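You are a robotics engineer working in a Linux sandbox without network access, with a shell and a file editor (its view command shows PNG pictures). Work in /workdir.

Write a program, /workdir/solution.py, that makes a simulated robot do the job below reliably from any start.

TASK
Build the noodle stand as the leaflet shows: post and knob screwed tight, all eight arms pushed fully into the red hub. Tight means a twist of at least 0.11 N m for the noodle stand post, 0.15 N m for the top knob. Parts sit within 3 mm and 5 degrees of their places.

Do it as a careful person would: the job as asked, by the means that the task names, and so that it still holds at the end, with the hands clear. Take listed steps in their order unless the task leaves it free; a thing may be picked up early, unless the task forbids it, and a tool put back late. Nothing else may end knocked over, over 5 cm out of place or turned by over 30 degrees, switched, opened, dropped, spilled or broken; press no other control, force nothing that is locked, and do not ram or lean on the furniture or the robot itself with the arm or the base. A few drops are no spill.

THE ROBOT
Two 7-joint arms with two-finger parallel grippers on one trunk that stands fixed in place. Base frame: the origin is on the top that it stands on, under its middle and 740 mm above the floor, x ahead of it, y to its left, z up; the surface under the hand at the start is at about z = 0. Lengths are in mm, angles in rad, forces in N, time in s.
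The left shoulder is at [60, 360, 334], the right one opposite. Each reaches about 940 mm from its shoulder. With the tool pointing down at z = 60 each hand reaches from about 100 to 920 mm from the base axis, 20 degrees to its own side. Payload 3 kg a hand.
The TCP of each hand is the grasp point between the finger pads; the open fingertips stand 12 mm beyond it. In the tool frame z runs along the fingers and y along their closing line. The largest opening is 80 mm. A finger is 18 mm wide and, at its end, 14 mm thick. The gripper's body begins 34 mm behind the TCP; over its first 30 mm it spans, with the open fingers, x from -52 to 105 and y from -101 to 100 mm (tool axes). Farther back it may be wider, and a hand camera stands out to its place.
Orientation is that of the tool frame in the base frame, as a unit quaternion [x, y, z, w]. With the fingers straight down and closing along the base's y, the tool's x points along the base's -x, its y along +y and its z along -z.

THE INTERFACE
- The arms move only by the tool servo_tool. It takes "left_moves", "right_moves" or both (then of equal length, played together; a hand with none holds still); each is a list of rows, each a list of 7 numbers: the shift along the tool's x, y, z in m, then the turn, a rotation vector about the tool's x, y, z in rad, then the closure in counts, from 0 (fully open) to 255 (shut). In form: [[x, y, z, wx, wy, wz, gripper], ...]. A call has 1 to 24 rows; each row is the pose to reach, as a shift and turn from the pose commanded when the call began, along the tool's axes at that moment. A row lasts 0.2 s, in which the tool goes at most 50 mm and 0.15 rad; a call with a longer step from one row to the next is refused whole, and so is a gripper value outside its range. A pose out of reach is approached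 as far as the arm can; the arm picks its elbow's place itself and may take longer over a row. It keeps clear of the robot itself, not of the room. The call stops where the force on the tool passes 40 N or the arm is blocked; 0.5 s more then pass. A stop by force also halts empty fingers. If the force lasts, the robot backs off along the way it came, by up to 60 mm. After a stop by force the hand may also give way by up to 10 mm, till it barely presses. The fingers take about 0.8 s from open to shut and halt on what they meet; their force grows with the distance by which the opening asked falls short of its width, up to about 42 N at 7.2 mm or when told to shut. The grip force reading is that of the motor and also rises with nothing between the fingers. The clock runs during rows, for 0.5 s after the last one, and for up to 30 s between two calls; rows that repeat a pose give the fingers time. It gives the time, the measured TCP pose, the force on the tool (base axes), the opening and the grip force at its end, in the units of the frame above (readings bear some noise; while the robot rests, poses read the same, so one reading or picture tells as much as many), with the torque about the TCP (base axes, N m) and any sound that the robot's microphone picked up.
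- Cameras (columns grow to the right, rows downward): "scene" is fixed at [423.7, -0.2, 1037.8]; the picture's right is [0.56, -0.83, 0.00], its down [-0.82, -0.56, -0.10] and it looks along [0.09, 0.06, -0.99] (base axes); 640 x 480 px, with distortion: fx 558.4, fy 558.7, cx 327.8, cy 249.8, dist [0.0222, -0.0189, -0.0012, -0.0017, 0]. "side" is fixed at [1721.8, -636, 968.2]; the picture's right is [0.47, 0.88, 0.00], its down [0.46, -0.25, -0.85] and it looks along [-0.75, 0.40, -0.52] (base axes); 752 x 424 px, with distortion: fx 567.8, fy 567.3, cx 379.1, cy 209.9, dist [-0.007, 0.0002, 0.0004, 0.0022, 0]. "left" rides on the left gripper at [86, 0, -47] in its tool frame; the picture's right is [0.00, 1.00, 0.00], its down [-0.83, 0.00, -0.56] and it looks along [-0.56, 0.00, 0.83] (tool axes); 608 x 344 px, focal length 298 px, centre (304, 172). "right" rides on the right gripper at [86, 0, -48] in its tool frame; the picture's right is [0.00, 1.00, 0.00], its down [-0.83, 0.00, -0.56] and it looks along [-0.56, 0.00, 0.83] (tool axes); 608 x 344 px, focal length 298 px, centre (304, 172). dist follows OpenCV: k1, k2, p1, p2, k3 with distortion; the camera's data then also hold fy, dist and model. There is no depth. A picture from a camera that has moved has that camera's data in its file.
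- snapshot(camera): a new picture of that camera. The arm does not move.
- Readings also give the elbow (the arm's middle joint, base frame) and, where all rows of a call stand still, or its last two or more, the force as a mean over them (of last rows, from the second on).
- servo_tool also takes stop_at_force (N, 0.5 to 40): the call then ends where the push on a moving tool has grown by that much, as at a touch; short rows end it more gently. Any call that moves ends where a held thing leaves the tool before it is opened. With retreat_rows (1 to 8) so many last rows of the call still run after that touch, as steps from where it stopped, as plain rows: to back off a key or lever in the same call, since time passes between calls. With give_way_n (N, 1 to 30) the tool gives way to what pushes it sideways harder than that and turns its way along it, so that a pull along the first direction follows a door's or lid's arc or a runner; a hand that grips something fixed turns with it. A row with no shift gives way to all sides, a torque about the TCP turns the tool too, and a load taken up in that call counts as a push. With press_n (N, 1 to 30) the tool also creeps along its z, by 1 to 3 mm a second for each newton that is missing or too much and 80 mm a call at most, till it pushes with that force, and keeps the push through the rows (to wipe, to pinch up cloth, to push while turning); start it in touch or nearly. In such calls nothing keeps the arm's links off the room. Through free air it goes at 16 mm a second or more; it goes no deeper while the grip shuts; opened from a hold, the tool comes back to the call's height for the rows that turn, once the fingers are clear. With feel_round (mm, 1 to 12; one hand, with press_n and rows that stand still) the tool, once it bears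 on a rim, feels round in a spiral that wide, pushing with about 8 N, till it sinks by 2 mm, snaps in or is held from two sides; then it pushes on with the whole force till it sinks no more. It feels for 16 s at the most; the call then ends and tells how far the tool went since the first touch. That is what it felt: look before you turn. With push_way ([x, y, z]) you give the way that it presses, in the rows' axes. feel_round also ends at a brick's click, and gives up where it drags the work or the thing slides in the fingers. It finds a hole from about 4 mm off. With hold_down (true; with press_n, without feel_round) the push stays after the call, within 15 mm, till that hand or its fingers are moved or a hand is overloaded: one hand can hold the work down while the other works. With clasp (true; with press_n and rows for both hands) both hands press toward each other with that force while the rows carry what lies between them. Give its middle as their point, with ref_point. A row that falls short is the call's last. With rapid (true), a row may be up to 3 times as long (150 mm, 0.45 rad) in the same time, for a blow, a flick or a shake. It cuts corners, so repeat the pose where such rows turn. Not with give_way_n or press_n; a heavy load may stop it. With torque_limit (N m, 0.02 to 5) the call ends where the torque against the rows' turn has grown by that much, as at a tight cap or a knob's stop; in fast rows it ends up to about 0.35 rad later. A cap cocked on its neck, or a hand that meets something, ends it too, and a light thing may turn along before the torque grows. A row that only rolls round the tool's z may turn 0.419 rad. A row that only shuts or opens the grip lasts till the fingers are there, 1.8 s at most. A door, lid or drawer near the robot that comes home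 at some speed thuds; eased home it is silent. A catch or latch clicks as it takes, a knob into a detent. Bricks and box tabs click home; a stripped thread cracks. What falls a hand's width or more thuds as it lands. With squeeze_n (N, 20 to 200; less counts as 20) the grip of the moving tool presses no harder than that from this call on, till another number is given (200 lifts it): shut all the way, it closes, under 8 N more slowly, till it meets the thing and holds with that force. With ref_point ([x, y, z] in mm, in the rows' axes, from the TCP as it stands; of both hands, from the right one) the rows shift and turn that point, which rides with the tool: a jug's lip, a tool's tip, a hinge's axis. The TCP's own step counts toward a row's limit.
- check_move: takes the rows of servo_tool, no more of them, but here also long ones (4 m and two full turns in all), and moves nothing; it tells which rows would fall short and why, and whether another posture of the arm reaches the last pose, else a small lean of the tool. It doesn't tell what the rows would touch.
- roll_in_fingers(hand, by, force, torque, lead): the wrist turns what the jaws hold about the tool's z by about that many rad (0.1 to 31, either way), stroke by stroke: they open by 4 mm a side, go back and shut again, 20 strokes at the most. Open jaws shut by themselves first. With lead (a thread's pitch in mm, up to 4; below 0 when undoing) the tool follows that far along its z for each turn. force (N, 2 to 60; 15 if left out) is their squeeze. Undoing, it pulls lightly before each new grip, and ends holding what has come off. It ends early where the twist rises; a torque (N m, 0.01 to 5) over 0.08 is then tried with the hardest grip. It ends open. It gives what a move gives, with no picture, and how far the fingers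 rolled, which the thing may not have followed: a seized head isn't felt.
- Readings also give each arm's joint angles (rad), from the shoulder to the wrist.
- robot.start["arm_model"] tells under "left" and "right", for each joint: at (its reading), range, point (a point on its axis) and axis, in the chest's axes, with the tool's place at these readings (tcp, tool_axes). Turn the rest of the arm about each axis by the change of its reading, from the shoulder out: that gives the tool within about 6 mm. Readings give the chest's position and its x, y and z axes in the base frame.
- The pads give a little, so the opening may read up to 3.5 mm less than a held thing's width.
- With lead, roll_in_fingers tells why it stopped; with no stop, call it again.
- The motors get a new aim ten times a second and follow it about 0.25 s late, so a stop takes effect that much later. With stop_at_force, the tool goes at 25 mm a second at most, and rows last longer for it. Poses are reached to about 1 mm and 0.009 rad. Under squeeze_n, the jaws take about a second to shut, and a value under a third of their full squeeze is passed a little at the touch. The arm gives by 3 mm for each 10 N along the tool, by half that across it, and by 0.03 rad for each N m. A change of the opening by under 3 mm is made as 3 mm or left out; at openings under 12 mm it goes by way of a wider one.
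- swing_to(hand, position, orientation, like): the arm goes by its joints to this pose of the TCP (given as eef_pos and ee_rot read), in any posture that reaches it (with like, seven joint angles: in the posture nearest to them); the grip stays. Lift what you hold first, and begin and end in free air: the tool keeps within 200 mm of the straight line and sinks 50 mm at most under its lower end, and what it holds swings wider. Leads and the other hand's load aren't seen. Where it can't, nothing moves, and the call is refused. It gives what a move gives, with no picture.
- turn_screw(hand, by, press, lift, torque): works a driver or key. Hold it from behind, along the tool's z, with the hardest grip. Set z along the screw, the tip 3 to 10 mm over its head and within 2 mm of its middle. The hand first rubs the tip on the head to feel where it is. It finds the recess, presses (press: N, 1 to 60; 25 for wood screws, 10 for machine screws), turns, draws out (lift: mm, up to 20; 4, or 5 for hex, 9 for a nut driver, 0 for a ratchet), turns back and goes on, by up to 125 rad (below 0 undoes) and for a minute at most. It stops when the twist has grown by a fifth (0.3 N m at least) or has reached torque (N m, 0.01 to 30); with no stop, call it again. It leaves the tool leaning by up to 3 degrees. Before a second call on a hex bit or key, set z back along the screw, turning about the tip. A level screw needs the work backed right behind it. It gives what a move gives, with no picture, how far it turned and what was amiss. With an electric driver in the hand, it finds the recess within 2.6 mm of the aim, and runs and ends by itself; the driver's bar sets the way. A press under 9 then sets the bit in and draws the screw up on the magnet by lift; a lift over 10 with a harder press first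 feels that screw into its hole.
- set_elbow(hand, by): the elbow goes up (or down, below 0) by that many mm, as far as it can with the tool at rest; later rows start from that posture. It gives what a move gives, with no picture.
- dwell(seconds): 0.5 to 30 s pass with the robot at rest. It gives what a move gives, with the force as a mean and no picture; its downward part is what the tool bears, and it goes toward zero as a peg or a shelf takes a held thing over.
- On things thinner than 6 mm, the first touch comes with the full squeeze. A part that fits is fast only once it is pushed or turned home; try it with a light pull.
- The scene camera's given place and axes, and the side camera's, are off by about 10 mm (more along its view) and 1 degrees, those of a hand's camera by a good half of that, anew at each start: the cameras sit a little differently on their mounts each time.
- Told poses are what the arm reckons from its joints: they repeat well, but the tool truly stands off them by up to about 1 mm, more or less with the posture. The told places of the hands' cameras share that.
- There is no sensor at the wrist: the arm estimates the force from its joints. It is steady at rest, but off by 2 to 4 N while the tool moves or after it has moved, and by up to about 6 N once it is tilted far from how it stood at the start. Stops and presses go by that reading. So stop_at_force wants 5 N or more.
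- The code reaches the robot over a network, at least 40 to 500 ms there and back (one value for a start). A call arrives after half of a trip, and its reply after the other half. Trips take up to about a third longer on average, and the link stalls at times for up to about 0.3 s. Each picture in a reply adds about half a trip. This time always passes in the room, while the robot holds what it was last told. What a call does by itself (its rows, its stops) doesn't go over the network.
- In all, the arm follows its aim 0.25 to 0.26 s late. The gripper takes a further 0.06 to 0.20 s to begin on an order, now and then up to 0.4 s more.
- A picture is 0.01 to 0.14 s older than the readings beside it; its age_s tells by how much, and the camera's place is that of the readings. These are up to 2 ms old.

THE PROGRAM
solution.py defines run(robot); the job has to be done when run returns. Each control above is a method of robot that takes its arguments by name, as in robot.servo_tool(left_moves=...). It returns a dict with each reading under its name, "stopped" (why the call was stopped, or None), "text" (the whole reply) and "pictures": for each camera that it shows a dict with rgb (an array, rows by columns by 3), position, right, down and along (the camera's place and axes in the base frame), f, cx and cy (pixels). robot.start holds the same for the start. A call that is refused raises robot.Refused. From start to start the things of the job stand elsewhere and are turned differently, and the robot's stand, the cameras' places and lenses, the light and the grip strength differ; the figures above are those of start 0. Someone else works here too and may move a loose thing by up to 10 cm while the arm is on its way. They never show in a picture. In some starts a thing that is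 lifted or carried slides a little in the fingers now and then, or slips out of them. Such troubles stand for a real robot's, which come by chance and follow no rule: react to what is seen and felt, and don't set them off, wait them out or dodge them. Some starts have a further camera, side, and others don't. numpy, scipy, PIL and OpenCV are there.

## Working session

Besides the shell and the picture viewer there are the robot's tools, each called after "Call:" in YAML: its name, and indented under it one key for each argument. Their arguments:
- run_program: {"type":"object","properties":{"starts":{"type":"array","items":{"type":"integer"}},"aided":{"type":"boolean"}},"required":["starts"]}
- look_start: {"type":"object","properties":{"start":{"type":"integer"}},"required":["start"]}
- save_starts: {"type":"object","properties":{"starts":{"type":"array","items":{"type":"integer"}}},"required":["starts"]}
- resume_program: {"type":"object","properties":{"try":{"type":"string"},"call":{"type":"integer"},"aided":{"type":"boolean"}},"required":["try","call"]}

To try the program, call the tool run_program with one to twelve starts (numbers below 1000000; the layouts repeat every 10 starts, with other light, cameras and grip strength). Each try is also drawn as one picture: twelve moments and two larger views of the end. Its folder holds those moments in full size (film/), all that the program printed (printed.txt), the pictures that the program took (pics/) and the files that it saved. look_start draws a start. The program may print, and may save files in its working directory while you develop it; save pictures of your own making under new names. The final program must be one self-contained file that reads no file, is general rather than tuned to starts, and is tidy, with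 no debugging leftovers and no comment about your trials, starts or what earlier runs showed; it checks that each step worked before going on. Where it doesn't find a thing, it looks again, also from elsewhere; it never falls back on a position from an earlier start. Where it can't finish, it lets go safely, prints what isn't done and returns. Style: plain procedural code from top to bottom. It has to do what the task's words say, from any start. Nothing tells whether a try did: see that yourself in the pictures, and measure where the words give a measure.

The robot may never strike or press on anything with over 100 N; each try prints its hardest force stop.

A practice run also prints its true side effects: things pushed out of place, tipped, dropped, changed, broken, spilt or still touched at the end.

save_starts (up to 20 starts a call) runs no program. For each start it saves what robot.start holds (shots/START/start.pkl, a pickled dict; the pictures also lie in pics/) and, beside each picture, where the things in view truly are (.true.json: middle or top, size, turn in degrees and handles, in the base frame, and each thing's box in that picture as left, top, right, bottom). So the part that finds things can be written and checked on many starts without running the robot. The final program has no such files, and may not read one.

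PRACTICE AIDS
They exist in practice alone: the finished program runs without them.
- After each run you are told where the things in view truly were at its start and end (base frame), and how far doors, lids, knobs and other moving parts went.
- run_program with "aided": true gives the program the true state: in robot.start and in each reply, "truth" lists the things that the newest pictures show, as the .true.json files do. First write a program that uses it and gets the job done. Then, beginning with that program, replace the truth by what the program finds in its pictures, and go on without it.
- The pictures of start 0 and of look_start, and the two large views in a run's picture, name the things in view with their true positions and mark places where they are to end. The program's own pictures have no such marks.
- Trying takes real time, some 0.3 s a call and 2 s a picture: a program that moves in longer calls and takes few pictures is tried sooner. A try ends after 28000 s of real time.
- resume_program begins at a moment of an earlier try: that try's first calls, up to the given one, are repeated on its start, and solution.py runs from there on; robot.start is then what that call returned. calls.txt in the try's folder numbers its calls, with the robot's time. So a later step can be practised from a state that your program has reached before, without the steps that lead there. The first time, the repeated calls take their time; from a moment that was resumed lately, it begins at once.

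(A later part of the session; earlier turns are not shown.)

View /workdir/v/a.png

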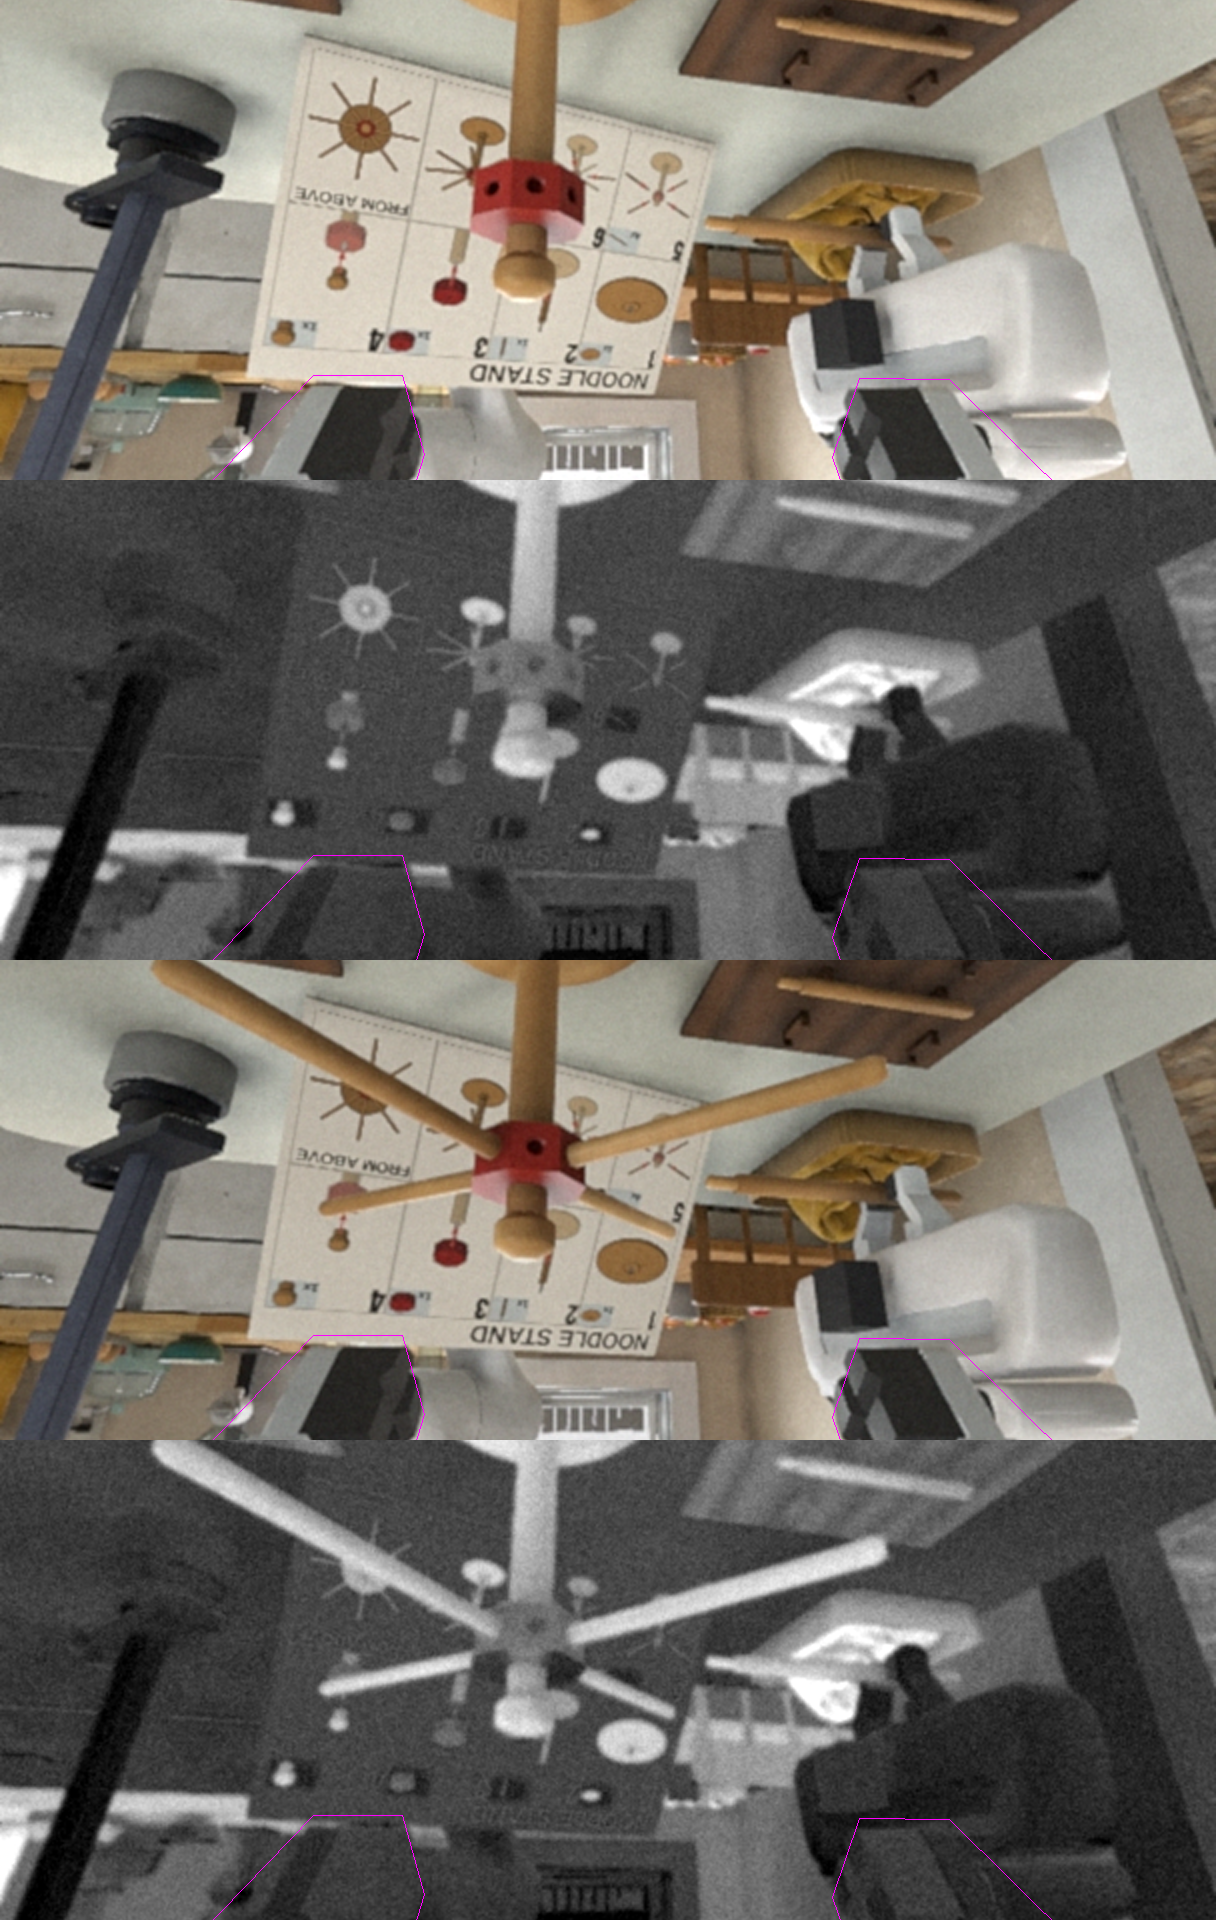

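```bash
cd /workdir && ls && wc -l src/*.py && cat build.py && cat src/a_base.py
```

```text
__pycache__
build.py
c1.py
ctx.sh
edit.py
exp
ik.py
lg.sh
lib0.py
lib1.py
m1.py
m2.py
m3.py
m4.py
mont.py
off.py
pics
res.sh
runs
shots
sm.sh
solution.py
src
src_bak1
src_bak2
src_bak3
start0
t1.py
t10.py
t11.py
t12.py
t2.py
t3.py
t4.py
t5.py
t6.py
t7.py
t8.py
t9.py
tab.py
v
vis0.py
x4.npy
  112 src/a_base.py
  244 src/b_vision.py
  256 src/c_motion.py
  312 src/d_pick.py
  123 src/dev.py
  234 src/e_post.py
  239 src/f_arms.py
   92 src/g_main.py
 1612 total
"""build.py dev EXPFILE | final"""
import sys,glob,re
parts=sorted(glob.glob('/workdir/src/[a-z]_*.py'))
text='\n'.join(open(f).read().rstrip('\n')+'\n' for f in parts)
if sys.argv[1]=='dev':
    text+=open('/workdir/src/dev.py').read()+'\n\n'+open(sys.argv[2]).read()
else:
    text=''.join(l for l in text.splitlines(True) if not re.match(r'\s*(dbg|truth|checkpoint|inserted)\(',l))
open('/workdir/solution.py','w').write(text)
compile(text,'solution.py','exec'); print(len(text.splitlines()),'lines')
"""Builds the noodle stand in the leaflet's order: post, hub, knob, a cross of four arms, the other four.

Lengths are in mm and angles in rad. A pose is a place p and a matrix R whose columns are its axes.
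A part is a pose with a kind; its z axis points to the stud (post), the head (knob) or the tenon (arm).
"""
import math
from types import SimpleNamespace

import cv2
import numpy as np
from scipy.ndimage import gaussian_filter1d, map_coordinates
from scipy.spatial.transform import Rotation

UP = np.array([0.0, 0.0, 1.0])
HANDS = ("left", "right")
OTHER = {"left": "right", "right": "left"}
SIDE = {"left": 1, "right": -1}
DEG = math.pi / 180

# Measures of the parts.
BOARD_TOP, BOSS_TOP, FOOT_STUD_TOP = 9.0, 26.0, 40.0
POST_HALF, POST_STUD = 80.0, 40.0
HUB_HALF, HUB_FACE = 13.0, 29.0
KNOB_HALF = 19.0
ARM_HALF, TENON = 84.0, 18.0
POST_TOP = BOSS_TOP + 2 * POST_HALF
HUB_MIDDLE = POST_TOP + HUB_HALF
KNOB_MIDDLE = HUB_MIDDLE + HUB_HALF + KNOB_HALF
KNOB_HEAD = KNOB_MIDDLE + 6
SEAT = HUB_FACE - TENON

# Measures of the hand.
CAMERA_IN_TOOL = np.array([86.0, 0.0, -47.0])
CAMERA_LEAN = 34.2 * DEG
PALM = 34.0
CLEAR_Z = 320.0
SHOULDER = {hand: np.array([60.0, 360.0 * SIDE[hand], 334.0]) for hand in HANDS}
MEETING = np.array([450.0, 0.0, 390.0])
STILL = (0, 0, 0, 0, 0, 0)

# The robot, its last readings and what has been found out about it and about the table.
bot = SimpleNamespace()


class Setback(Exception):
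    """A step did not work out and may be tried again."""


# ---------------------------------------------------------------- geometry

def unit(v):
    return np.asarray(v, float) / np.linalg.norm(v)


def wrap(angle, period=2 * math.pi):
    return (angle + period / 2) % period - period / 2


def toward(azimuth):
    return np.array([math.cos(azimuth), math.sin(azimuth), 0.0])


def azimuth_of(v):
    return math.atan2(v[1], v[0])


def flat(v):
    return np.array([v[0], v[1], 0.0])


def turn_by(rotvec):
    return Rotation.from_rotvec(rotvec).as_matrix()


def turn_of(R):
    return Rotation.from_matrix(R).as_rotvec()


def turn_between(a, b):
    """The shortest rotation vector that takes the unit vector a to b."""
    axis = np.cross(a, b)
    sine = np.linalg.norm(axis)
    return axis * math.atan2(sine, a @ b) / max(sine, 1e-9)


def axes(z, x):
    """Axes with the given z, and x as near to the given one as may be."""
    z = unit(z)
    x = unit(x - z * (x @ z))
    return np.column_stack([x, np.cross(z, x), z])


def pointing_down(azimuth):
    """The tool's axes with the fingers down and the camera's side toward the azimuth."""
    return axes(-UP, toward(azimuth))


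def make_part(kind, p, R):
    return SimpleNamespace(kind=kind, p=np.array(p, float), R=R, score=0.0)


def point_on(part, height):
    return part.p + part.R[:, 2] * height


def in_frame(part, p, R):
    return make_part(part.kind, R.T @ (part.p - p), R.T @ part.R)


def from_frame(part, p, R):
    return make_part(part.kind, p + R @ part.p, R @ part.R)
```

```bash
cd /workdir && cat src/b_vision.py
```

```text
# ---------------------------------------------------------------- seeing

def rings(*profile, count=48, start=0.0):
    """Corner points of a convex body of revolution, from (height, radius) pairs."""
    angle = start + np.arange(count) * 2 * math.pi / count
    return np.vstack([np.column_stack([r * np.cos(angle), r * np.sin(angle), np.full(count, float(h))])
                      for h, r in profile])


HUB_CORNER = HUB_FACE / math.cos(math.pi / 8)
SHAPES = {
    "foot": [rings((3, 83), (4.5, 85), (13.6, 85), (18, 80), (21, 60), count=96)],
    "post": [rings((-80, 11.5), (-78.5, 13), (78.7, 13), (80, 11.7))],
    "hub": [rings((-13, HUB_CORNER), (13, HUB_CORNER), count=8, start=math.pi / 8)],
    "knob": [rings((-19, 11), (-3, 11)), rings((-3, 11), (0, 14.5), (2, 16), (10, 16), (13, 15.2), (19, 8.5))],
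    "arm": [rings((-84, 3.5), (-80, 6), (66, 6), count=24), rings((66, 4), (82.5, 4), (84, 2.7), count=24)],
}
# The stand is known by foot and post, later by its crown: the hub's outline and that of its top face.
SHAPES["stand"] = SHAPES["foot"] + [SHAPES["post"][0] + (BOSS_TOP + POST_HALF) * UP]
SHAPES["crown"] = SHAPES["hub"] + [SHAPES["hub"][0][8:]]
# Least and greatest length and width of a part's patch, laid on the table.
PATCH_SIZES = {"foot": (145, 215, 140, 195), "post": (135, 200, 19, 42), "hub": (46, 100, 26, 80),
               "knob": (24, 70, 22, 46), "arm": (130, 200, 6, 19)}


def make_view(picture):
    """A picture with its colours measured against the grey of the table, and its camera."""
    rgb = picture["rgb"].astype(np.float32)
    some = cv2.blur(rgb, (5, 5))[::4, ::4].reshape(-1, 3) + 1e-3
    red, green, blue = some.T
    grey = (green > 90) & (green < 225) & (abs(red / green - 0.98) < 0.11) & (abs(blue / green - 0.94) < 0.13)
    if grey.sum() > 200:
        rgb *= 180 / np.median(some[grey], axis=0)
    red, green, blue = cv2.split(rgb)
    R = np.column_stack([picture["right"], picture["down"], picture["along"]])
    return SimpleNamespace(p=np.array(picture["position"], float), R=turn_by(turn_of(R)), f=picture["f"],
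                           centre=np.array([picture["cx"], picture["cy"]]) - 0.5, rgb=rgb, hidden=[],
                           wood=green - blue + 0.15 * (red - green), red=red - 1.25 * green + 0.25 * blue)


def remounted(view, mount):
    """The view with its camera shifted (mount[:3]) and turned (mount[3:]) along its own axes."""
    return SimpleNamespace(**{**vars(view), "p": view.p + view.R @ mount[:3], "R": view.R @ turn_by(mount[3:])})


def project(view, points):
    local = (points - view.p) @ view.R
    return local[..., :2] / np.maximum(local[..., 2:], 5.0) * view.f + view.centre


def on_level(view, pixels, z):
    rays = np.column_stack([(pixels - view.centre) / view.f, np.ones(len(pixels))]) @ view.R.T
    return view.p + rays * ((z - view.p[2]) / np.minimum(rays[:, 2:], -1e-3))


def sample(image, pixels):
    return map_coordinates(image, [pixels[..., 1], pixels[..., 0]], order=1, mode="nearest")


def hull_of(pixels):
    """The convex hull of pixels: its corners' numbers, its corners and its sides' outward normals."""
    index = cv2.convexHull(pixels.astype(np.float32), returnPoints=False)[:, 0]
    corners = pixels[index]
    sides = np.roll(corners, -1, axis=0) - corners
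    normals = np.column_stack([sides[:, 1], -sides[:, 0]]) / (np.linalg.norm(sides, axis=1, keepdims=True) + 1e-9)
    return index, corners, normals


def outside(pixels, hull, margin):
    _, corners, normals = hull
    return (pixels @ normals.T - np.sum(corners * normals, axis=1)).max(axis=1) > margin


def hulls_of(part, view):
    return [hull_of(project(view, piece @ part.R.T + part.p)) for piece in SHAPES[part.kind]]


def covered(view, *parts):
    """The view without what lies before or behind the parts."""
    return SimpleNamespace(**{**vars(view), "hidden": view.hidden + [h for p in parts for h in hulls_of(p, view)]})


def outline(part, view):
    """Points on the part's outline that the view should show, their normals, and what share they are of it."""
    hulls = hulls_of(part, view)
    points, normals, total = [], [], 0
    for piece, hull in zip(SHAPES[part.kind], hulls):
        index, corners, normal = hull
        lengths = np.linalg.norm(np.roll(corners, -1, axis=0) - corners, axis=1)
        ends = np.cumsum(lengths)
        along = np.arange(0.5, ends[-1], max(2.5, ends[-1] / 600))
        side = np.searchsorted(ends, along)
        share = (1 - (ends[side] - along) / lengths[side])[:, None]
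        world = piece[index] @ part.R.T + part.p
        depth = np.maximum((world - view.p) @ view.R[:, 2], 5.0)[:, None]
        a, b = (1 - share) / depth[side], share / np.roll(depth, -1, axis=0)[side]
        point = (a * world[side] + b * np.roll(world, -1, axis=0)[side]) / (a + b)
        pixels = project(view, point)
        keep = np.ones(len(point), bool)
        for other in hulls:
            if other is not hull and part.kind != "crown":
                keep &= outside(pixels, other, 1.0)
        total += keep.sum()
        keep &= np.all((pixels > 3) & (pixels < np.array(view.wood.shape[::-1]) - 4), axis=1)
        for other in view.hidden:
            keep &= outside(pixels, other, 3.0)
        points.append(point[keep])
        normals.append(normal[side][keep])
    points = np.vstack(points)
    return points, np.vstack(normals), len(points) / max(total, 1)


def find_edges(part, view, reach):
    """Seeks the part's edge across its outline, up to reach pixels away.

    Gives the outline's points, the pixels by which the edge lies farther out, how that changes
    when a point moves, how clear each edge is (0 to 1) and the share of the outline in view.
    """
    points, normals, shown = outline(part, view)
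    steps = np.arange(-reach - 1.5, reach + 1.51, 0.25)
    lines = project(view, points)[:, None] + normals[:, None] * steps[None, :, None]
    colour = view.red if part.kind in ("hub", "crown") else view.wood
    fall = -4 * gaussian_filter1d(sample(colour, lines), 3, axis=1, order=1)
    peaks = (fall[:, 1:-1] >= fall[:, :-2]) & (fall[:, 1:-1] > fall[:, 2:])
    merit = np.where(peaks, fall[:, 1:-1] * np.exp(-(steps[1:-1] / reach) ** 2), -1.0)
    row, best = np.arange(len(points)), merit.argmax(axis=1) + 1
    before, top, after = fall[row, best - 1], fall[row, best], fall[row, best + 1]
    miss = steps[best] + 0.125 * np.clip((before - after) / np.minimum(before - 2 * top + after, -1e-6), -1, 1)
    clear = np.clip((top - 1.5) / 3.5, 0, 1) * (merit[row, best - 1] > 0)
    local = (points - view.p) @ view.R
    inward = -np.sum(normals * local[:, :2], axis=1) / local[:, 2]
    slope = (np.column_stack([normals, inward]) * view.f / local[:, 2:]) @ view.R.T
    return points, miss, slope, clear, shown


def edge_weights(miss, clear, reach):
    return clear / (1 + (miss / max(0.4, reach / 3)) ** 2)


def match(part, view):
    """The share of the part's visible outline that lies on an edge, and the share that is visible."""
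    _, miss, _, clear, shown = find_edges(part, view, 2.5)
    return (float(np.mean(clear * np.exp(-(miss / 1.2) ** 2))) if len(miss) > 8 else 0.0), shown


def fit(part, views, shift=(15, 15, 15), turn=(0.2, 0.2, 0.2), reaches=(9, 6, 4, 3, 2, 2)):
    """Moves the part till its outline lies on the edges in all views.

    shift and turn tell how far off the given pose may be, along and about the base's axes.
    """
    stiffness = np.diag(4 / (np.concatenate([shift, turn]) + 1e-5) ** 2)
    moved, fitted = np.zeros(6), make_part(part.kind, part.p, part.R)
    for reach in reaches:
        normal, pull = stiffness.copy(), -stiffness @ moved
        for view in views:
            points, miss, slope, clear, _ = find_edges(fitted, view, reach)
            J = np.hstack([slope, np.cross(points - fitted.p, slope)])
            weighted = J.T * edge_weights(miss, clear, reach)
            normal += weighted @ J
            pull += weighted @ miss
        moved += np.linalg.solve(normal, pull)
        fitted = make_part(part.kind, part.p + moved[:3], turn_by(moved[3:]) @ part.R)
    fitted.score = min(match(fitted, view)[0] for view in views)
    return fitted


# How far a fit may turn a part: about the vertical only, or not at all.
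LEVEL, FIXED = (0, 0, 0.3), (0, 0, 0)


def patches(view, kind):
    """Middles and long directions of the patches that have about the part's colour and size."""
    colour = cv2.GaussianBlur(view.red if kind == "hub" else view.wood, (0, 0), 0.7)
    shortest, longest, narrowest, widest = PATCH_SIZES[kind]
    found = []
    for level in (36, 48) if kind == "hub" else (29, 23, 36, 44):
        mask = colour > level
        if kind == "hub":
            mask &= view.wood < 0.45 * view.red
        for contour in cv2.findContours(mask.astype(np.uint8), cv2.RETR_LIST, cv2.CHAIN_APPROX_NONE)[0]:
            if len(contour) < 20:
                continue
            rim = on_level(view, contour[:, 0].astype(float), 24.0)[:, :2].astype(np.float32)
            (x, y), (length, width), angle = cv2.minAreaRect(rim)
            if length < width:
                length, width, angle = width, length, angle + 90
            middle = np.array([x, y, 0.0])
            if (shortest < length < longest and narrowest < width < widest
                    and cv2.contourArea(rim) > 0.55 * length * width
                    and all(np.linalg.norm(middle - other) > 8 for other, _ in found)):
                found.append((middle, angle * DEG))
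    return found


def brass_is_at_bottom(post, view):
    """Brass is far less blue than wood."""
    facing = axes(post.R[:, 2], view.p - post.p)
    band = np.array([(13 * math.cos(a), 13 * math.sin(a), h) for a in np.linspace(-0.9, 0.9, 9) for h in (69, 73, 77)])
    blueness = []
    for end in (-1, 1):
        pixels = project(view, (band * (1, 1, end)) @ facing.T + post.p)
        blueness.append(np.median(sample(view.rgb[..., 2], pixels) / (sample(view.rgb[..., 1], pixels) + 1)))
    return blueness[0] < blueness[1]


def best_pose(kind, middle, direction, views):
    """Tries the ways in which a part may rest on the patch of the first view and gives the one that fits best."""
    def at(z):
        return on_level(views[0], project(views[0], middle + 24 * UP)[None], z)[0]

    def lying(azimuth):
        return axes(toward(azimuth), UP)

    if kind == "foot":
        guesses = [(make_part(kind, at(11) - 11 * UP, np.eye(3)), FIXED)]
    elif kind in ("arm", "post"):
        guesses = [(make_part(kind, at(24), lying(direction + a)), (0.05, 0.05, 0.1)) for a in (0, math.pi)]
    elif kind == "hub":
        guesses = [(make_part(kind, at(20), axes(UP, toward(a * DEG))), LEVEL) for a in (0, 15, 30)]
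        guesses += [(make_part(kind, at(33), lying(direction + a * DEG)), LEVEL) for a in range(0, 180, 30)]
    else:
        guesses = [(make_part(kind, at(24), axes(z, toward(0))), FIXED) for z in (UP, -UP)]
        guesses += [(make_part(kind, at(20), lying(a * DEG)), (0.1, 0.1, 0.3)) for a in range(0, 360, 45)]
    fits = []
    for guess, turn in guesses:
        first = fit(guess, views[:1], (15, 15, 3), turn, (12, 8, 5, 3))
        fits.append(fit(first, views, (20, 20, 20), turn, (12, 9, 6, 4, 3, 2, 2)))
    part = max(fits, key=lambda one: one.score)
    if kind == "post" and not brass_is_at_bottom(part, views[0]):
        part.R = part.R * (1, -1, -1)
    return part


def detect(kind, views, least_score=0.55):
    """All parts of a kind that rest on the table or on low things and show in all views."""
    found = []
    for middle, direction in patches(views[0], kind):
        part = best_pose(kind, middle, direction, views)
        if part.score > least_score and -25 < part.p[2] < 70:
            found.append(part)
    found.sort(key=lambda part: -part.score)
    return [part for n, part in enumerate(found) if all(np.linalg.norm(part.p - q.p) > 9 for q in found[:n])]
```

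```bash
cd /workdir && cat src/c_motion.py src/d_pick.py
```

```text
# ---------------------------------------------------------------- moving

def note_pose(hand):
    R = Rotation.from_quat(bot.reading[hand + "_ee_rot"]).as_matrix()
    bot.told[hand] = np.array(bot.reading[hand + "_eef_pos"]), R


def pose(hand):
    p, R = bot.told[hand]
    return p + bot.shift[hand], R


def aim(hand):
    """The pose last commanded, from which the next rows count."""
    p, R = bot.aim[hand]
    return p + bot.shift[hand], R


def opening(hand):
    return bot.reading[hand + "_gripper_width"]


def play(hand, rows, **options):
    """Runs rows of shifts (mm) and turns along the tool's axes and tells why they stopped, if they did.

    The commanded pose is not told. It is reckoned from the rows and drawn toward the readings, which scatter.
    """
    p, R = bot.aim[hand]
    p, R = p + R @ rows[-1][:3], R @ turn_by(rows[-1][3:])
    moves = [[float(v) for v in (*np.divide(row[:3], 1000), *row[3:])] + [bot.closure[hand]] for row in rows]
    bot.reading = bot.robot.servo_tool(**{hand + "_moves": moves}, **options)
    note_pose(hand)
    shift, turn = bot.told[hand][0] - p, turn_of(R.T @ bot.told[hand][1])
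    lost = bot.reading["stopped"] or "press_n" in options or np.linalg.norm(shift) + 100 * np.linalg.norm(turn) > 4
    gain = 1.0 if lost else 0.3 if np.any(rows[-1]) else 0.0
    bot.aim[hand] = p + gain * shift, R @ turn_by(gain * turn)
    return bot.reading["stopped"]


def set_opening(hand, width):
    """Takes effect with the hand's next rows."""
    bot.closure[hand] = round(255 * (1 - min(width, 80) / 80))


def grip(hand, width):
    set_opening(hand, width)
    play(hand, [STILL])


def outward(hand, p):
    """The azimuth from the hand's shoulder to a place."""
    return azimuth_of(p - SHOULDER[hand])


def shoulder_distance(hand, p):
    return np.linalg.norm(flat(p - SHOULDER[hand]))


def wrist_middle(hand, p):
    """The azimuth of the camera's side at which the wrist can roll equally far both ways."""
    return outward(hand, p) + 135 * DEG * SIDE[hand]


def lean_and_roll(hand, p, R):
    lean = turn_between(-UP, R[:, 2])
    middle = wrist_middle(hand, p)
    return lean, middle + wrap(azimuth_of((turn_by(-lean) @ R)[:, 0]) - middle)


def roll_left(hand, way):
    """How far the wrist can still roll clockwise (way 1) or back (way -1)."""
    low, high = bot.robot.start["arm_model"][hand]["range"][6]
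    angle = bot.reading[hand + "_joint angles"][6]
    return (angle - low if way * SIDE[hand] > 0 else high - angle) - 0.2


def travel(hand, p, R, step=45, **options):
    """Moves in a line, rolling the way that the wrist can, and tells why it stopped, if it did."""
    for _ in range(5):
        p0, R0 = aim(hand)
        (lean0, roll0), (lean1, roll1) = lean_and_roll(hand, p0, R0), lean_and_roll(hand, p, R)
        turn = np.linalg.norm(lean1 - lean0) + abs(roll1 - roll0)
        count = max(1, math.ceil(np.linalg.norm(p - p0) / step), math.ceil(turn / 0.125))
        rows = []
        for share in np.arange(1, min(count, 24) + 1) / count:
            turned = turn_by(lean0 + (lean1 - lean0) * share) @ pointing_down(roll0 + (roll1 - roll0) * share)
            rows.append((*(R0.T @ (p - p0) * share), *turn_of(R0.T @ turned)))
        stopped = play(hand, rows, **options)
        if stopped or count <= 24:
            break
    return stopped


def miss_of(hand, p, R):
    """How far the tool is from a pose, with a turn counted at 100 mm from the TCP."""
    p0, R0 = pose(hand)
    return np.linalg.norm(p - p0) + 100 * np.linalg.norm(turn_of(R0.T @ R))


def move(hand, p, R=None, within=8.0, step=45):
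    R = aim(hand)[1] if R is None else R
    for _ in range(2):
        stopped = travel(hand, p, R, step)
        if stopped:
            raise Setback(f"the {hand} hand was stopped: {stopped}")
        if miss_of(hand, p, R) < within:
            return
        if "out of reach" in bot.reading["text"]:
            break
    raise Setback(f"the {hand} hand does not reach {np.round(p)}")


def can_reach(hand, p, R):
    p0, R0 = aim(hand)
    row = [float(v) for v in (*(R0.T @ (p - p0) / 1000), *turn_of(R0.T @ R))] + [bot.closure[hand]]
    return "fall short" not in bot.robot.check_move(**{hand + "_moves": [row]})["text"]


def swing(hand, p, R):
    """Goes by the joints, which takes out the twist that the arm gathers in straight moves."""
    roll = lean_and_roll(hand, p, R)[1] - wrist_middle(hand, p)
    reach = (shoulder_distance(hand, p) - 420) / 380
    bend = 1.1 - 1.8 * max(0.0, R[:, 2] @ toward(outward(hand, p)))
    like = [-SIDE[hand] * outward(hand, p), reach - 0.25, 0, 2.35 - 1.3 * reach, 0, bend, SIDE[hand] * roll - 0.785]
    told = p - bot.shift[hand]
    try:
        bot.reading = bot.robot.swing_to(hand=hand, position=told.tolist(), like=like,
                                         orientation=Rotation.from_matrix(R).as_quat().tolist())
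    except bot.robot.Refused:
        dbg("swing refused", hand, p, str(sys.exc_info()[1]))
        move(hand, p, R, within=25)
        return
    note_pose(hand)
    bot.aim[hand] = bot.told[hand]
    if miss_of(hand, p, R) > 25:
        raise Setback(f"the {hand} hand does not reach {np.round(p)}")


def rise(hand, z):
    p = aim(hand)[0]
    if p[2] < z - 3:
        too_far = max(0, shoulder_distance(hand, p) - 765)
        move(hand, flat(p) + z * UP - too_far * toward(outward(hand, p)), within=25)


def go_over(hand, p, R, z=CLEAR_Z):
    """Moves to a pose by way of a height at which nothing stands."""
    rise(hand, z)
    swing(hand, flat(p) + max(z, p[2]) * UP, R)
    if p[2] < z:
        move(hand, p, R)


def park(hand):
    place = np.array([430.0, 560.0 * SIDE[hand], CLEAR_Z])
    if np.linalg.norm(pose(hand)[0] - place) > 20:
        go_over(hand, place, pointing_down(SIDE[hand] * 90 * DEG))


def tool_pose_for(held, p, R):
    """The tool's pose that puts a held part at the given pose."""
    turned = R @ held.R.T
    return p - turned @ held.p, turned


# ---------------------------------------------------------------- looking

def finger_hulls(hand, view):
    p, R = pose(hand)
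    inner = opening(hand) / 2 + 0.5
    finger = np.array([(x, y, z) for x in (-1, 1) for y, z in ((0, 12), (14, 12), (0, -20), (24, -20))], float)
    finger = finger * (10, 1, 1) + (0, inner, 0)
    return [hull_of(project(view, (finger * (1, side, 1)) @ R.T + p)) for side in (-1, 1)]


def look(hand):
    view = make_view(bot.robot.snapshot(camera=hand)["pictures"][hand])
    bot.told[hand] = tool_pose_for(bot.camera[hand], view.p, view.R)
    view.p += bot.shift[hand]
    view = remounted(view, bot.mount[hand])
    view.hidden = finger_hulls(hand, view)
    return view


def look_from(hand, p, R):
    """A view from the pose, or from as near to it as the arm gets."""
    if miss_of(hand, p, R) > 8 and travel(hand, p, R):
        raise Setback(f"the {hand} hand was stopped: {bot.reading['stopped']}")
    return look(hand)


def look_pose(point, azimuth, elevation, distance):
    """The tool's pose whose camera faces the point from that azimuth, elevation and distance."""
    def downward(angle):
        return -toward(azimuth) * math.cos(angle) - UP * math.sin(angle)

    R = axes(downward(elevation + CAMERA_LEAN), toward(azimuth))
    return point - downward(elevation) * distance - R @ CAMERA_IN_TOOL, R


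def own_side(hand):
    """The azimuth from the foot to the hand's board."""
    return bot.front + SIDE[hand] * 90 * DEG


def mount_and_foot(views, foot):
    """Fits the camera's place on the hand, and the foot's on the table, to all views at once."""
    stiffness = np.diag(1 / np.array([10, 10, 10, 0.02, 0.02, 0.02, 30, 30, 2.0]) ** 2)
    moved = np.zeros(9)
    for reach in (30, 24, 18, 12, 9, 6, 4, 3, 2, 2, 2):
        normal, pull = stiffness.copy(), -stiffness @ moved
        for view in views:
            view = remounted(view, moved[:6])
            points, miss, slope, clear, _ = find_edges(make_part("foot", foot.p + moved[6:], foot.R), view, reach)
            J = np.hstack([-slope @ view.R, -np.cross(points - view.p, slope) @ view.R, slope])
            weighted = J.T * edge_weights(miss, clear, reach)
            normal += weighted @ J
            pull += weighted @ miss
        moved += np.linalg.solve(normal, pull)
    foot = make_part("foot", foot.p + moved[6:], foot.R)
    foot.score = min(match(foot, remounted(view, moved[:6]))[0] for view in views)
    return moved[:6], foot


def calibrate(hand, foot):
    """Finds how the hand's camera truly sits, from views all round the foot; gives the foot's place."""
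    bot.mount[hand], views = np.zeros(6), []
    for turn, elevation, distance, aside in ((0, 58, 270, 0), (70, 66, 260, 60), (0, 76, 230, -50),
                                             (-25, 34, 220, 50), (-80, 62, 240, -60), (-50, 56, 170, 0)):
        azimuth = own_side(hand) + SIDE[hand] * turn * DEG
        p, R = look_pose(foot.p + 10 * UP + aside * toward(azimuth + 90 * DEG), azimuth, elevation * DEG, distance)
        if not views:
            go_over(hand, p, R)
        views.append(look_from(hand, p, R))
        if len(views) == 1:
            foot = nearest(detect("foot", views, 0.4), foot.p, 200)
            foot = make_part("foot", on_level(views[0], project(views[0], foot.p[None]), 0)[0], foot.R)
    bot.mount[hand], foot = mount_and_foot(views, foot)
    dbg("calibrate", hand, bot.mount[hand][:3], bot.mount[hand][3:] / DEG, foot)
    if foot.score < 0.6:
        raise Setback("the views of the foot do not agree")
    return foot


def nearest(parts, p, within):
    parts = [part for part in parts if np.linalg.norm(flat(part.p - p)) < within]
    if not parts:
        raise Setback(f"nothing like the part is seen near {np.round(p[:2])}")
    return min(parts, key=lambda part: np.linalg.norm(flat(part.p - p)))


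def room_view():
    for hand in HANDS:
        park(hand)
    return make_view(bot.robot.snapshot(camera="scene")["pictures"]["scene"])

# ---------------------------------------------------------------- finding parts

def foot_in(view):
    feet = detect("foot", [view])
    if not feet:
        raise Setback("the foot is not seen")
    return on_level(view, project(view, feet[0].p[None]), 0)[0]


def survey():
    """Finds the foot and the way the boards face, and sets all cameras right by the foot."""
    view = room_view()
    foot = make_part("foot", foot_in(view), np.eye(3))
    arms = detect("arm", [view])
    bot.front = wrap(np.angle(sum(np.exp(2j * azimuth_of(arm.R[:, 2])) for arm in arms)) / 2 + 90 * DEG, math.pi)
    if bot.home is None:
        bot.home = foot.p
    for hand in HANDS:
        bot.shift[hand] = np.zeros(3)
        seen = calibrate(hand, foot)
        if hand == "left":
            foot.p = flat(seen.p)
        elif np.linalg.norm(seen.p - foot.p) > 6:
            raise Setback("the hands do not agree on the foot's place")
        bot.shift[hand] = foot.p - seen.p
        park(hand)
    view = room_view()
    bot.room_shift = foot.p - foot_in(view)
    bot.stand, bot.home = foot, bot.home + bot.room_shift
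    note_hints(view)
    dbg("survey", bot.front / DEG, bot.stand, bot.shift, bot.room_shift, bot.home)


def note_hints(view):
    """Notes where the room's camera shows things like the parts."""
    for kind in ("post", "hub", "knob", "arm"):
        bot.hints[kind] = detect(kind, [view], 0.45)
        for part in bot.hints[kind]:
            part.p = on_level(view, project(view, part.p[None]), 24)[0] + bot.room_shift


def hand_for(p):
    return "left" if (p - bot.stand.p) @ toward(own_side("left")) > 0 else "right"


def urgency(part):
    """Orders parts: prints on the leaflet last, those in a tight spot first, then hand by hand from the stand out."""
    hand, away = hand_for(part.p), part.p - bot.stand.p
    return away @ toward(bot.front) < -200, cramp(hand, part.p) == 0, SIDE[hand], np.linalg.norm(flat(away))


def look_round(hand, p):
    """Two views of a place from a safe height."""
    views = []
    for turn in (-30, 30):
        turn += 8 * bot.variation + (45 if shoulder_distance(hand, p) < 520 else 135)
        place = look_pose(p, outward(hand, p) + SIDE[hand] * turn * DEG, 58 * DEG, 360)
        if not views:
            go_over(hand, *place)
        views.append(look_from(hand, *place))
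    return views


def likely_places(kind):
    """Where to look for a part: where it was seen, where the room's camera shows it now, then all round the stand."""
    for anew in (False, True):
        if anew:
            note_hints(room_view())
        for hint in sorted(bot.hints[kind], key=urgency):
            bot.hints[kind] = [other for other in bot.hints[kind] if other is not hint]
            yield hint.p
    for ahead, aside in ((0, 240), (0, -240), (130, 60), (130, -60), (-130, 100), (-130, -100), (0, 420), (0, -420)):
        yield flat(bot.stand.p) + ahead * toward(bot.front) + aside * toward(own_side("left")) + 20 * UP


def seek(kind):
    """Finds a loose part of the kind; gives the hand for it, the part and the views that show it."""
    for p in likely_places(kind):
        hand = hand_for(p)
        park(OTHER[hand])
        views = look_round(hand, p)
        parts = detect(kind, views) or detect(kind, views[::-1])
        dbg("seek", p, parts)
        if parts:
            part = min(parts, key=lambda one: np.linalg.norm(one.p - p))
            return hand_for(part.p), part, views
    raise Setback(f"no loose {kind} is to be seen")


# ---------------------------------------------------------------- taking parts

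def is_lying(part):
    return abs(part.R[2, 2]) < 0.7


def cramp(hand, p):
    """How far the tool has to lean toward the shoulder at a place that lies too near it."""
    return max(0.0, 320 - shoulder_distance(hand, p)) / 3.8 * DEG


def grip_pose(hand, part):
    """The tool's pose that takes the part from above, and the opening for it."""
    axis = part.R[:, 2]
    if part.kind in ("arm", "post"):
        along, width = (-36, 28) if part.kind == "arm" else (0, 46)
        if part.kind == "arm" and cramp(hand, point_on(part, along)) > 0:
            along = 28
        p, R = point_on(part, along), axes(axis * axis[2] - UP, -axis)
        ground = 0.0 if p[2] < (10.5 if part.kind == "arm" else 17.5) else BOARD_TOP
        p[2] = max(p[2], ground + 14.5 + 9 * math.sin(cramp(hand, p)))
    else:
        side = outward(hand, part.p) + math.pi if cramp(hand, part.p) > 0 else bot.front
        if part.kind == "hub":
            p, width = part.p + 3 * UP, 76
            side += wrap(azimuth_of(part.R[:, 0]) - side, 45 * DEG)
        else:
            p, width = part.p + (7 if axis[2] > 0 else 16) * UP, 54
        R = pointing_down(side)
    lean = cramp(hand, p) * np.sign(-R[:, 0] @ toward(outward(hand, p)))
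    return p, R @ turn_by((0, lean, 0)), width


def refit(part, views):
    turn = (0.1, 0.1, 0.1) if is_lying(part) else LEVEL if part.kind == "hub" else FIXED
    return fit(part, views, (8, 8, 8), turn, (9, 6, 4, 3, 2, 2))


def take(hand, part, views):
    """Comes down on a part, checking its place on the way, grips it and lifts it off."""
    for height in (120, 45):
        p, R, width = grip_pose(hand, part)
        set_opening(hand, width)
        if height > 100:
            go_over(hand, p + height * UP, R)
        move(hand, p + height * UP, R)
        views = views[-2:] + [look(hand)]
        part = refit(part, views)
        dbg("take", height, part)
        if part.score < 0.5:
            raise Setback(f"the {part.kind} is no longer where it was")
    p, R, width = grip_pose(hand, part)
    move(hand, p + 24 * UP, R)
    if travel(hand, p, R, stop_at_force=7) and pose(hand)[0][2] > p[2] + 5:
        raise Setback(f"something lies in the way beside the {part.kind}")
    move(hand, pose(hand)[0] + UP if bot.reading["stopped"] else p, R)
    close_on(hand, part)
    rise(hand, 70)
    see_held(hand)


GRIP_WIDTHS = {"foot": (3, 14), "post": (22, 28), "hub": (54, 60), "knob": (18, 34), "arm": (7.5, 13.5)}


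def has_grip(hand, kind):
    least, most = GRIP_WIDTHS[kind]
    return bot.closure[hand] == 255 and least < opening(hand) < most


def check_grip(hand, kind):
    if not has_grip(hand, kind):
        raise Setback(f"the {hand} hand does not hold the {kind}")


def close_on(hand, part):
    """Shuts the fingers, which draw the part to their middle, and notes its pose in the tool's axes."""
    grip(hand, 0)
    check_grip(hand, part.kind)
    held = in_frame(part, *pose(hand))
    held.p[1] -= point_on(held, -held.p @ held.R[:, 2])[1]
    if part.kind == "arm":
        held.p[1], held.R = 0.0, axes(held.R[:, 2] * (1, 0, 1), held.R[:, 0])
    bot.held[hand] = held


def let_go(hand, width):
    grip(hand, width)
    bot.held[hand] = None


def carried(hand):
    """The held part in the base frame."""
    return from_frame(bot.held[hand], *pose(hand))


def in_tool_axes(view, hand):
    p, R = pose(hand)
    return SimpleNamespace(**{**vars(view), "p": R.T @ (view.p - p), "R": R.T @ view.R})


def fit_held(hand, views, sideways):
    """Measures how a part now lies in the fingers: it may have slid along the pads or tipped between them."""
    held, best = bot.held[hand], None
    check_grip(hand, held.kind)
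    for tip in (0, 4, -4, 8, -8, 13, -13):
        guess = from_frame(held, np.zeros(3), turn_by((0, tip * DEG, 0)))
        seen = fit(guess, views, (4, sideways, 4), (0.02, 0.1, 0.02), (14, 10, 7, 5, 3, 2, 2))
        best = seen if best is None or seen.score > best.score + 0.03 else best
        if best.score > 0.7:
            break
    dbg("held", held, "->", best, in_truth(hand))
    if best.score < 0.4:
        raise Setback(f"the {held.kind} is not seen in the {hand} hand")
    bot.held[hand] = best


def see_held(hand):
    fit_held(hand, [in_tool_axes(look(hand), hand)], 1)


def carry_pose(hand, p, way, R):
    """The tool's pose, leaned from R no more than need be, with the held part at p and its z along the way."""
    held = bot.held[hand]
    return tool_pose_for(held, p, turn_by(turn_between(R @ held.R[:, 2], way)) @ R @ held.R)


# ---------------------------------------------------------------- from hand to hand

def withdraw(hand, width, distance=70):
    let_go(hand, width)
    p, R = pose(hand)
    move(hand, p - distance * R[:, 2], within=25)


def see_offered(taker):
    part = fit(carried(OTHER[taker]), [look(taker)], (3, 3, 3), (0.03, 0.03, 0.03))
    dbg("offered", carried(OTHER[taker]), "->", part)
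    truth(part.kind)
    check_grip(OTHER[taker], part.kind)
    if part.score < 0.3:
        raise Setback(f"the {part.kind} is not seen between the hands")
    return part


def pass_post(giver):
    """Stands the post upright in the air and takes it by its top with the other hand, the stud against the palm."""
    taker = OTHER[giver]
    middle = bot.stand.p + 30 * toward(own_side(giver)) + 190 * UP
    level = axes(toward(own_side(taker)), -UP)
    rise(giver, 150)
    move(giver, *carry_pose(giver, middle, UP, level))
    see_held(giver)
    move(giver, *carry_pose(giver, middle, UP, level))
    R = pointing_down(own_side(taker))
    set_opening(taker, 50)
    go_over(taker, point_on(carried(giver), POST_HALF + POST_STUD + 30), R, 340)
    post = see_offered(taker)
    R = axes(-post.R[:, 2], R[:, 0])
    top = point_on(post, POST_HALF + POST_STUD - PALM)
    move(taker, top + 8 * post.R[:, 2], R)
    travel(taker, top - 4 * post.R[:, 2], R, step=1.5, stop_at_force=5)
    close_on(taker, post)
    bot.held[taker].p[2] = POST_HALF + POST_STUD - PALM
    withdraw(giver, 60, 90)
    park(giver)


def pass_across(giver):
    """Passes a part between hands that face each other: an arm goes by its butt end, a knob by its head."""
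    taker = OTHER[giver]
    way, ahead = np.array([0.0, SIDE[giver], 0.0]), toward(0)
    park(taker)
    rise(giver, CLEAR_Z)
    swing(giver, MEETING + 100 * way, pointing_down(0))
    move(giver, MEETING, axes(-way, ahead))
    see_held(giver)

    def grip_on(part):
        axis = part.R[:, 2]
        if part.kind == "knob":
            return point_on(part, 8), axes(-axis, -UP)
        return point_on(part, -38), axes(way - axis * (axis @ way), -axis)

    set_opening(taker, 56)
    p, R = grip_on(carried(giver))
    swing(taker, p - 200 * way, pointing_down(0 if bot.held[giver].kind == "arm" else azimuth_of(-way)))
    move(taker, p - 50 * R[:, 2], R)
    part = see_offered(taker)
    p, R = grip_on(part)
    move(taker, p - 25 * R[:, 2], R)
    move(taker, p, R, within=3, step=10)
    close_on(taker, part)
    withdraw(giver, 56)
    for hand in (giver, taker):
        move(hand, MEETING + 200 * SIDE[hand] * toward(90 * DEG), pointing_down(0), within=25)
    park(giver)
    swing(taker, MEETING + 300 * SIDE[taker] * toward(90 * DEG), pointing_down(SIDE[taker] * 90 * DEG))
    see_held(taker)


def is_ready(held):
    """Whether a part lies in the fingers so that it can be mounted."""
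    if held.kind == "arm":
        return held.p[0] < -20 and held.R[0, 2] < -0.9
    return held.kind == "hub" or held.R[2, 2] < -0.6


def fetch(kind):
    """Gets a part of the kind into a hand, gripped so that it can be mounted, and gives that hand."""
    hand = next((hand for hand in HANDS if bot.held[hand]), None)
    if hand is None:
        hand, part, views = seek(kind)
        park(OTHER[hand])
        make_room(hand, part)
        take(hand, part, views)
    if is_ready(bot.held[hand]):
        return hand
    if kind == "post":
        pass_post(hand)
    else:
        pass_across(hand)
    return OTHER[hand]
```

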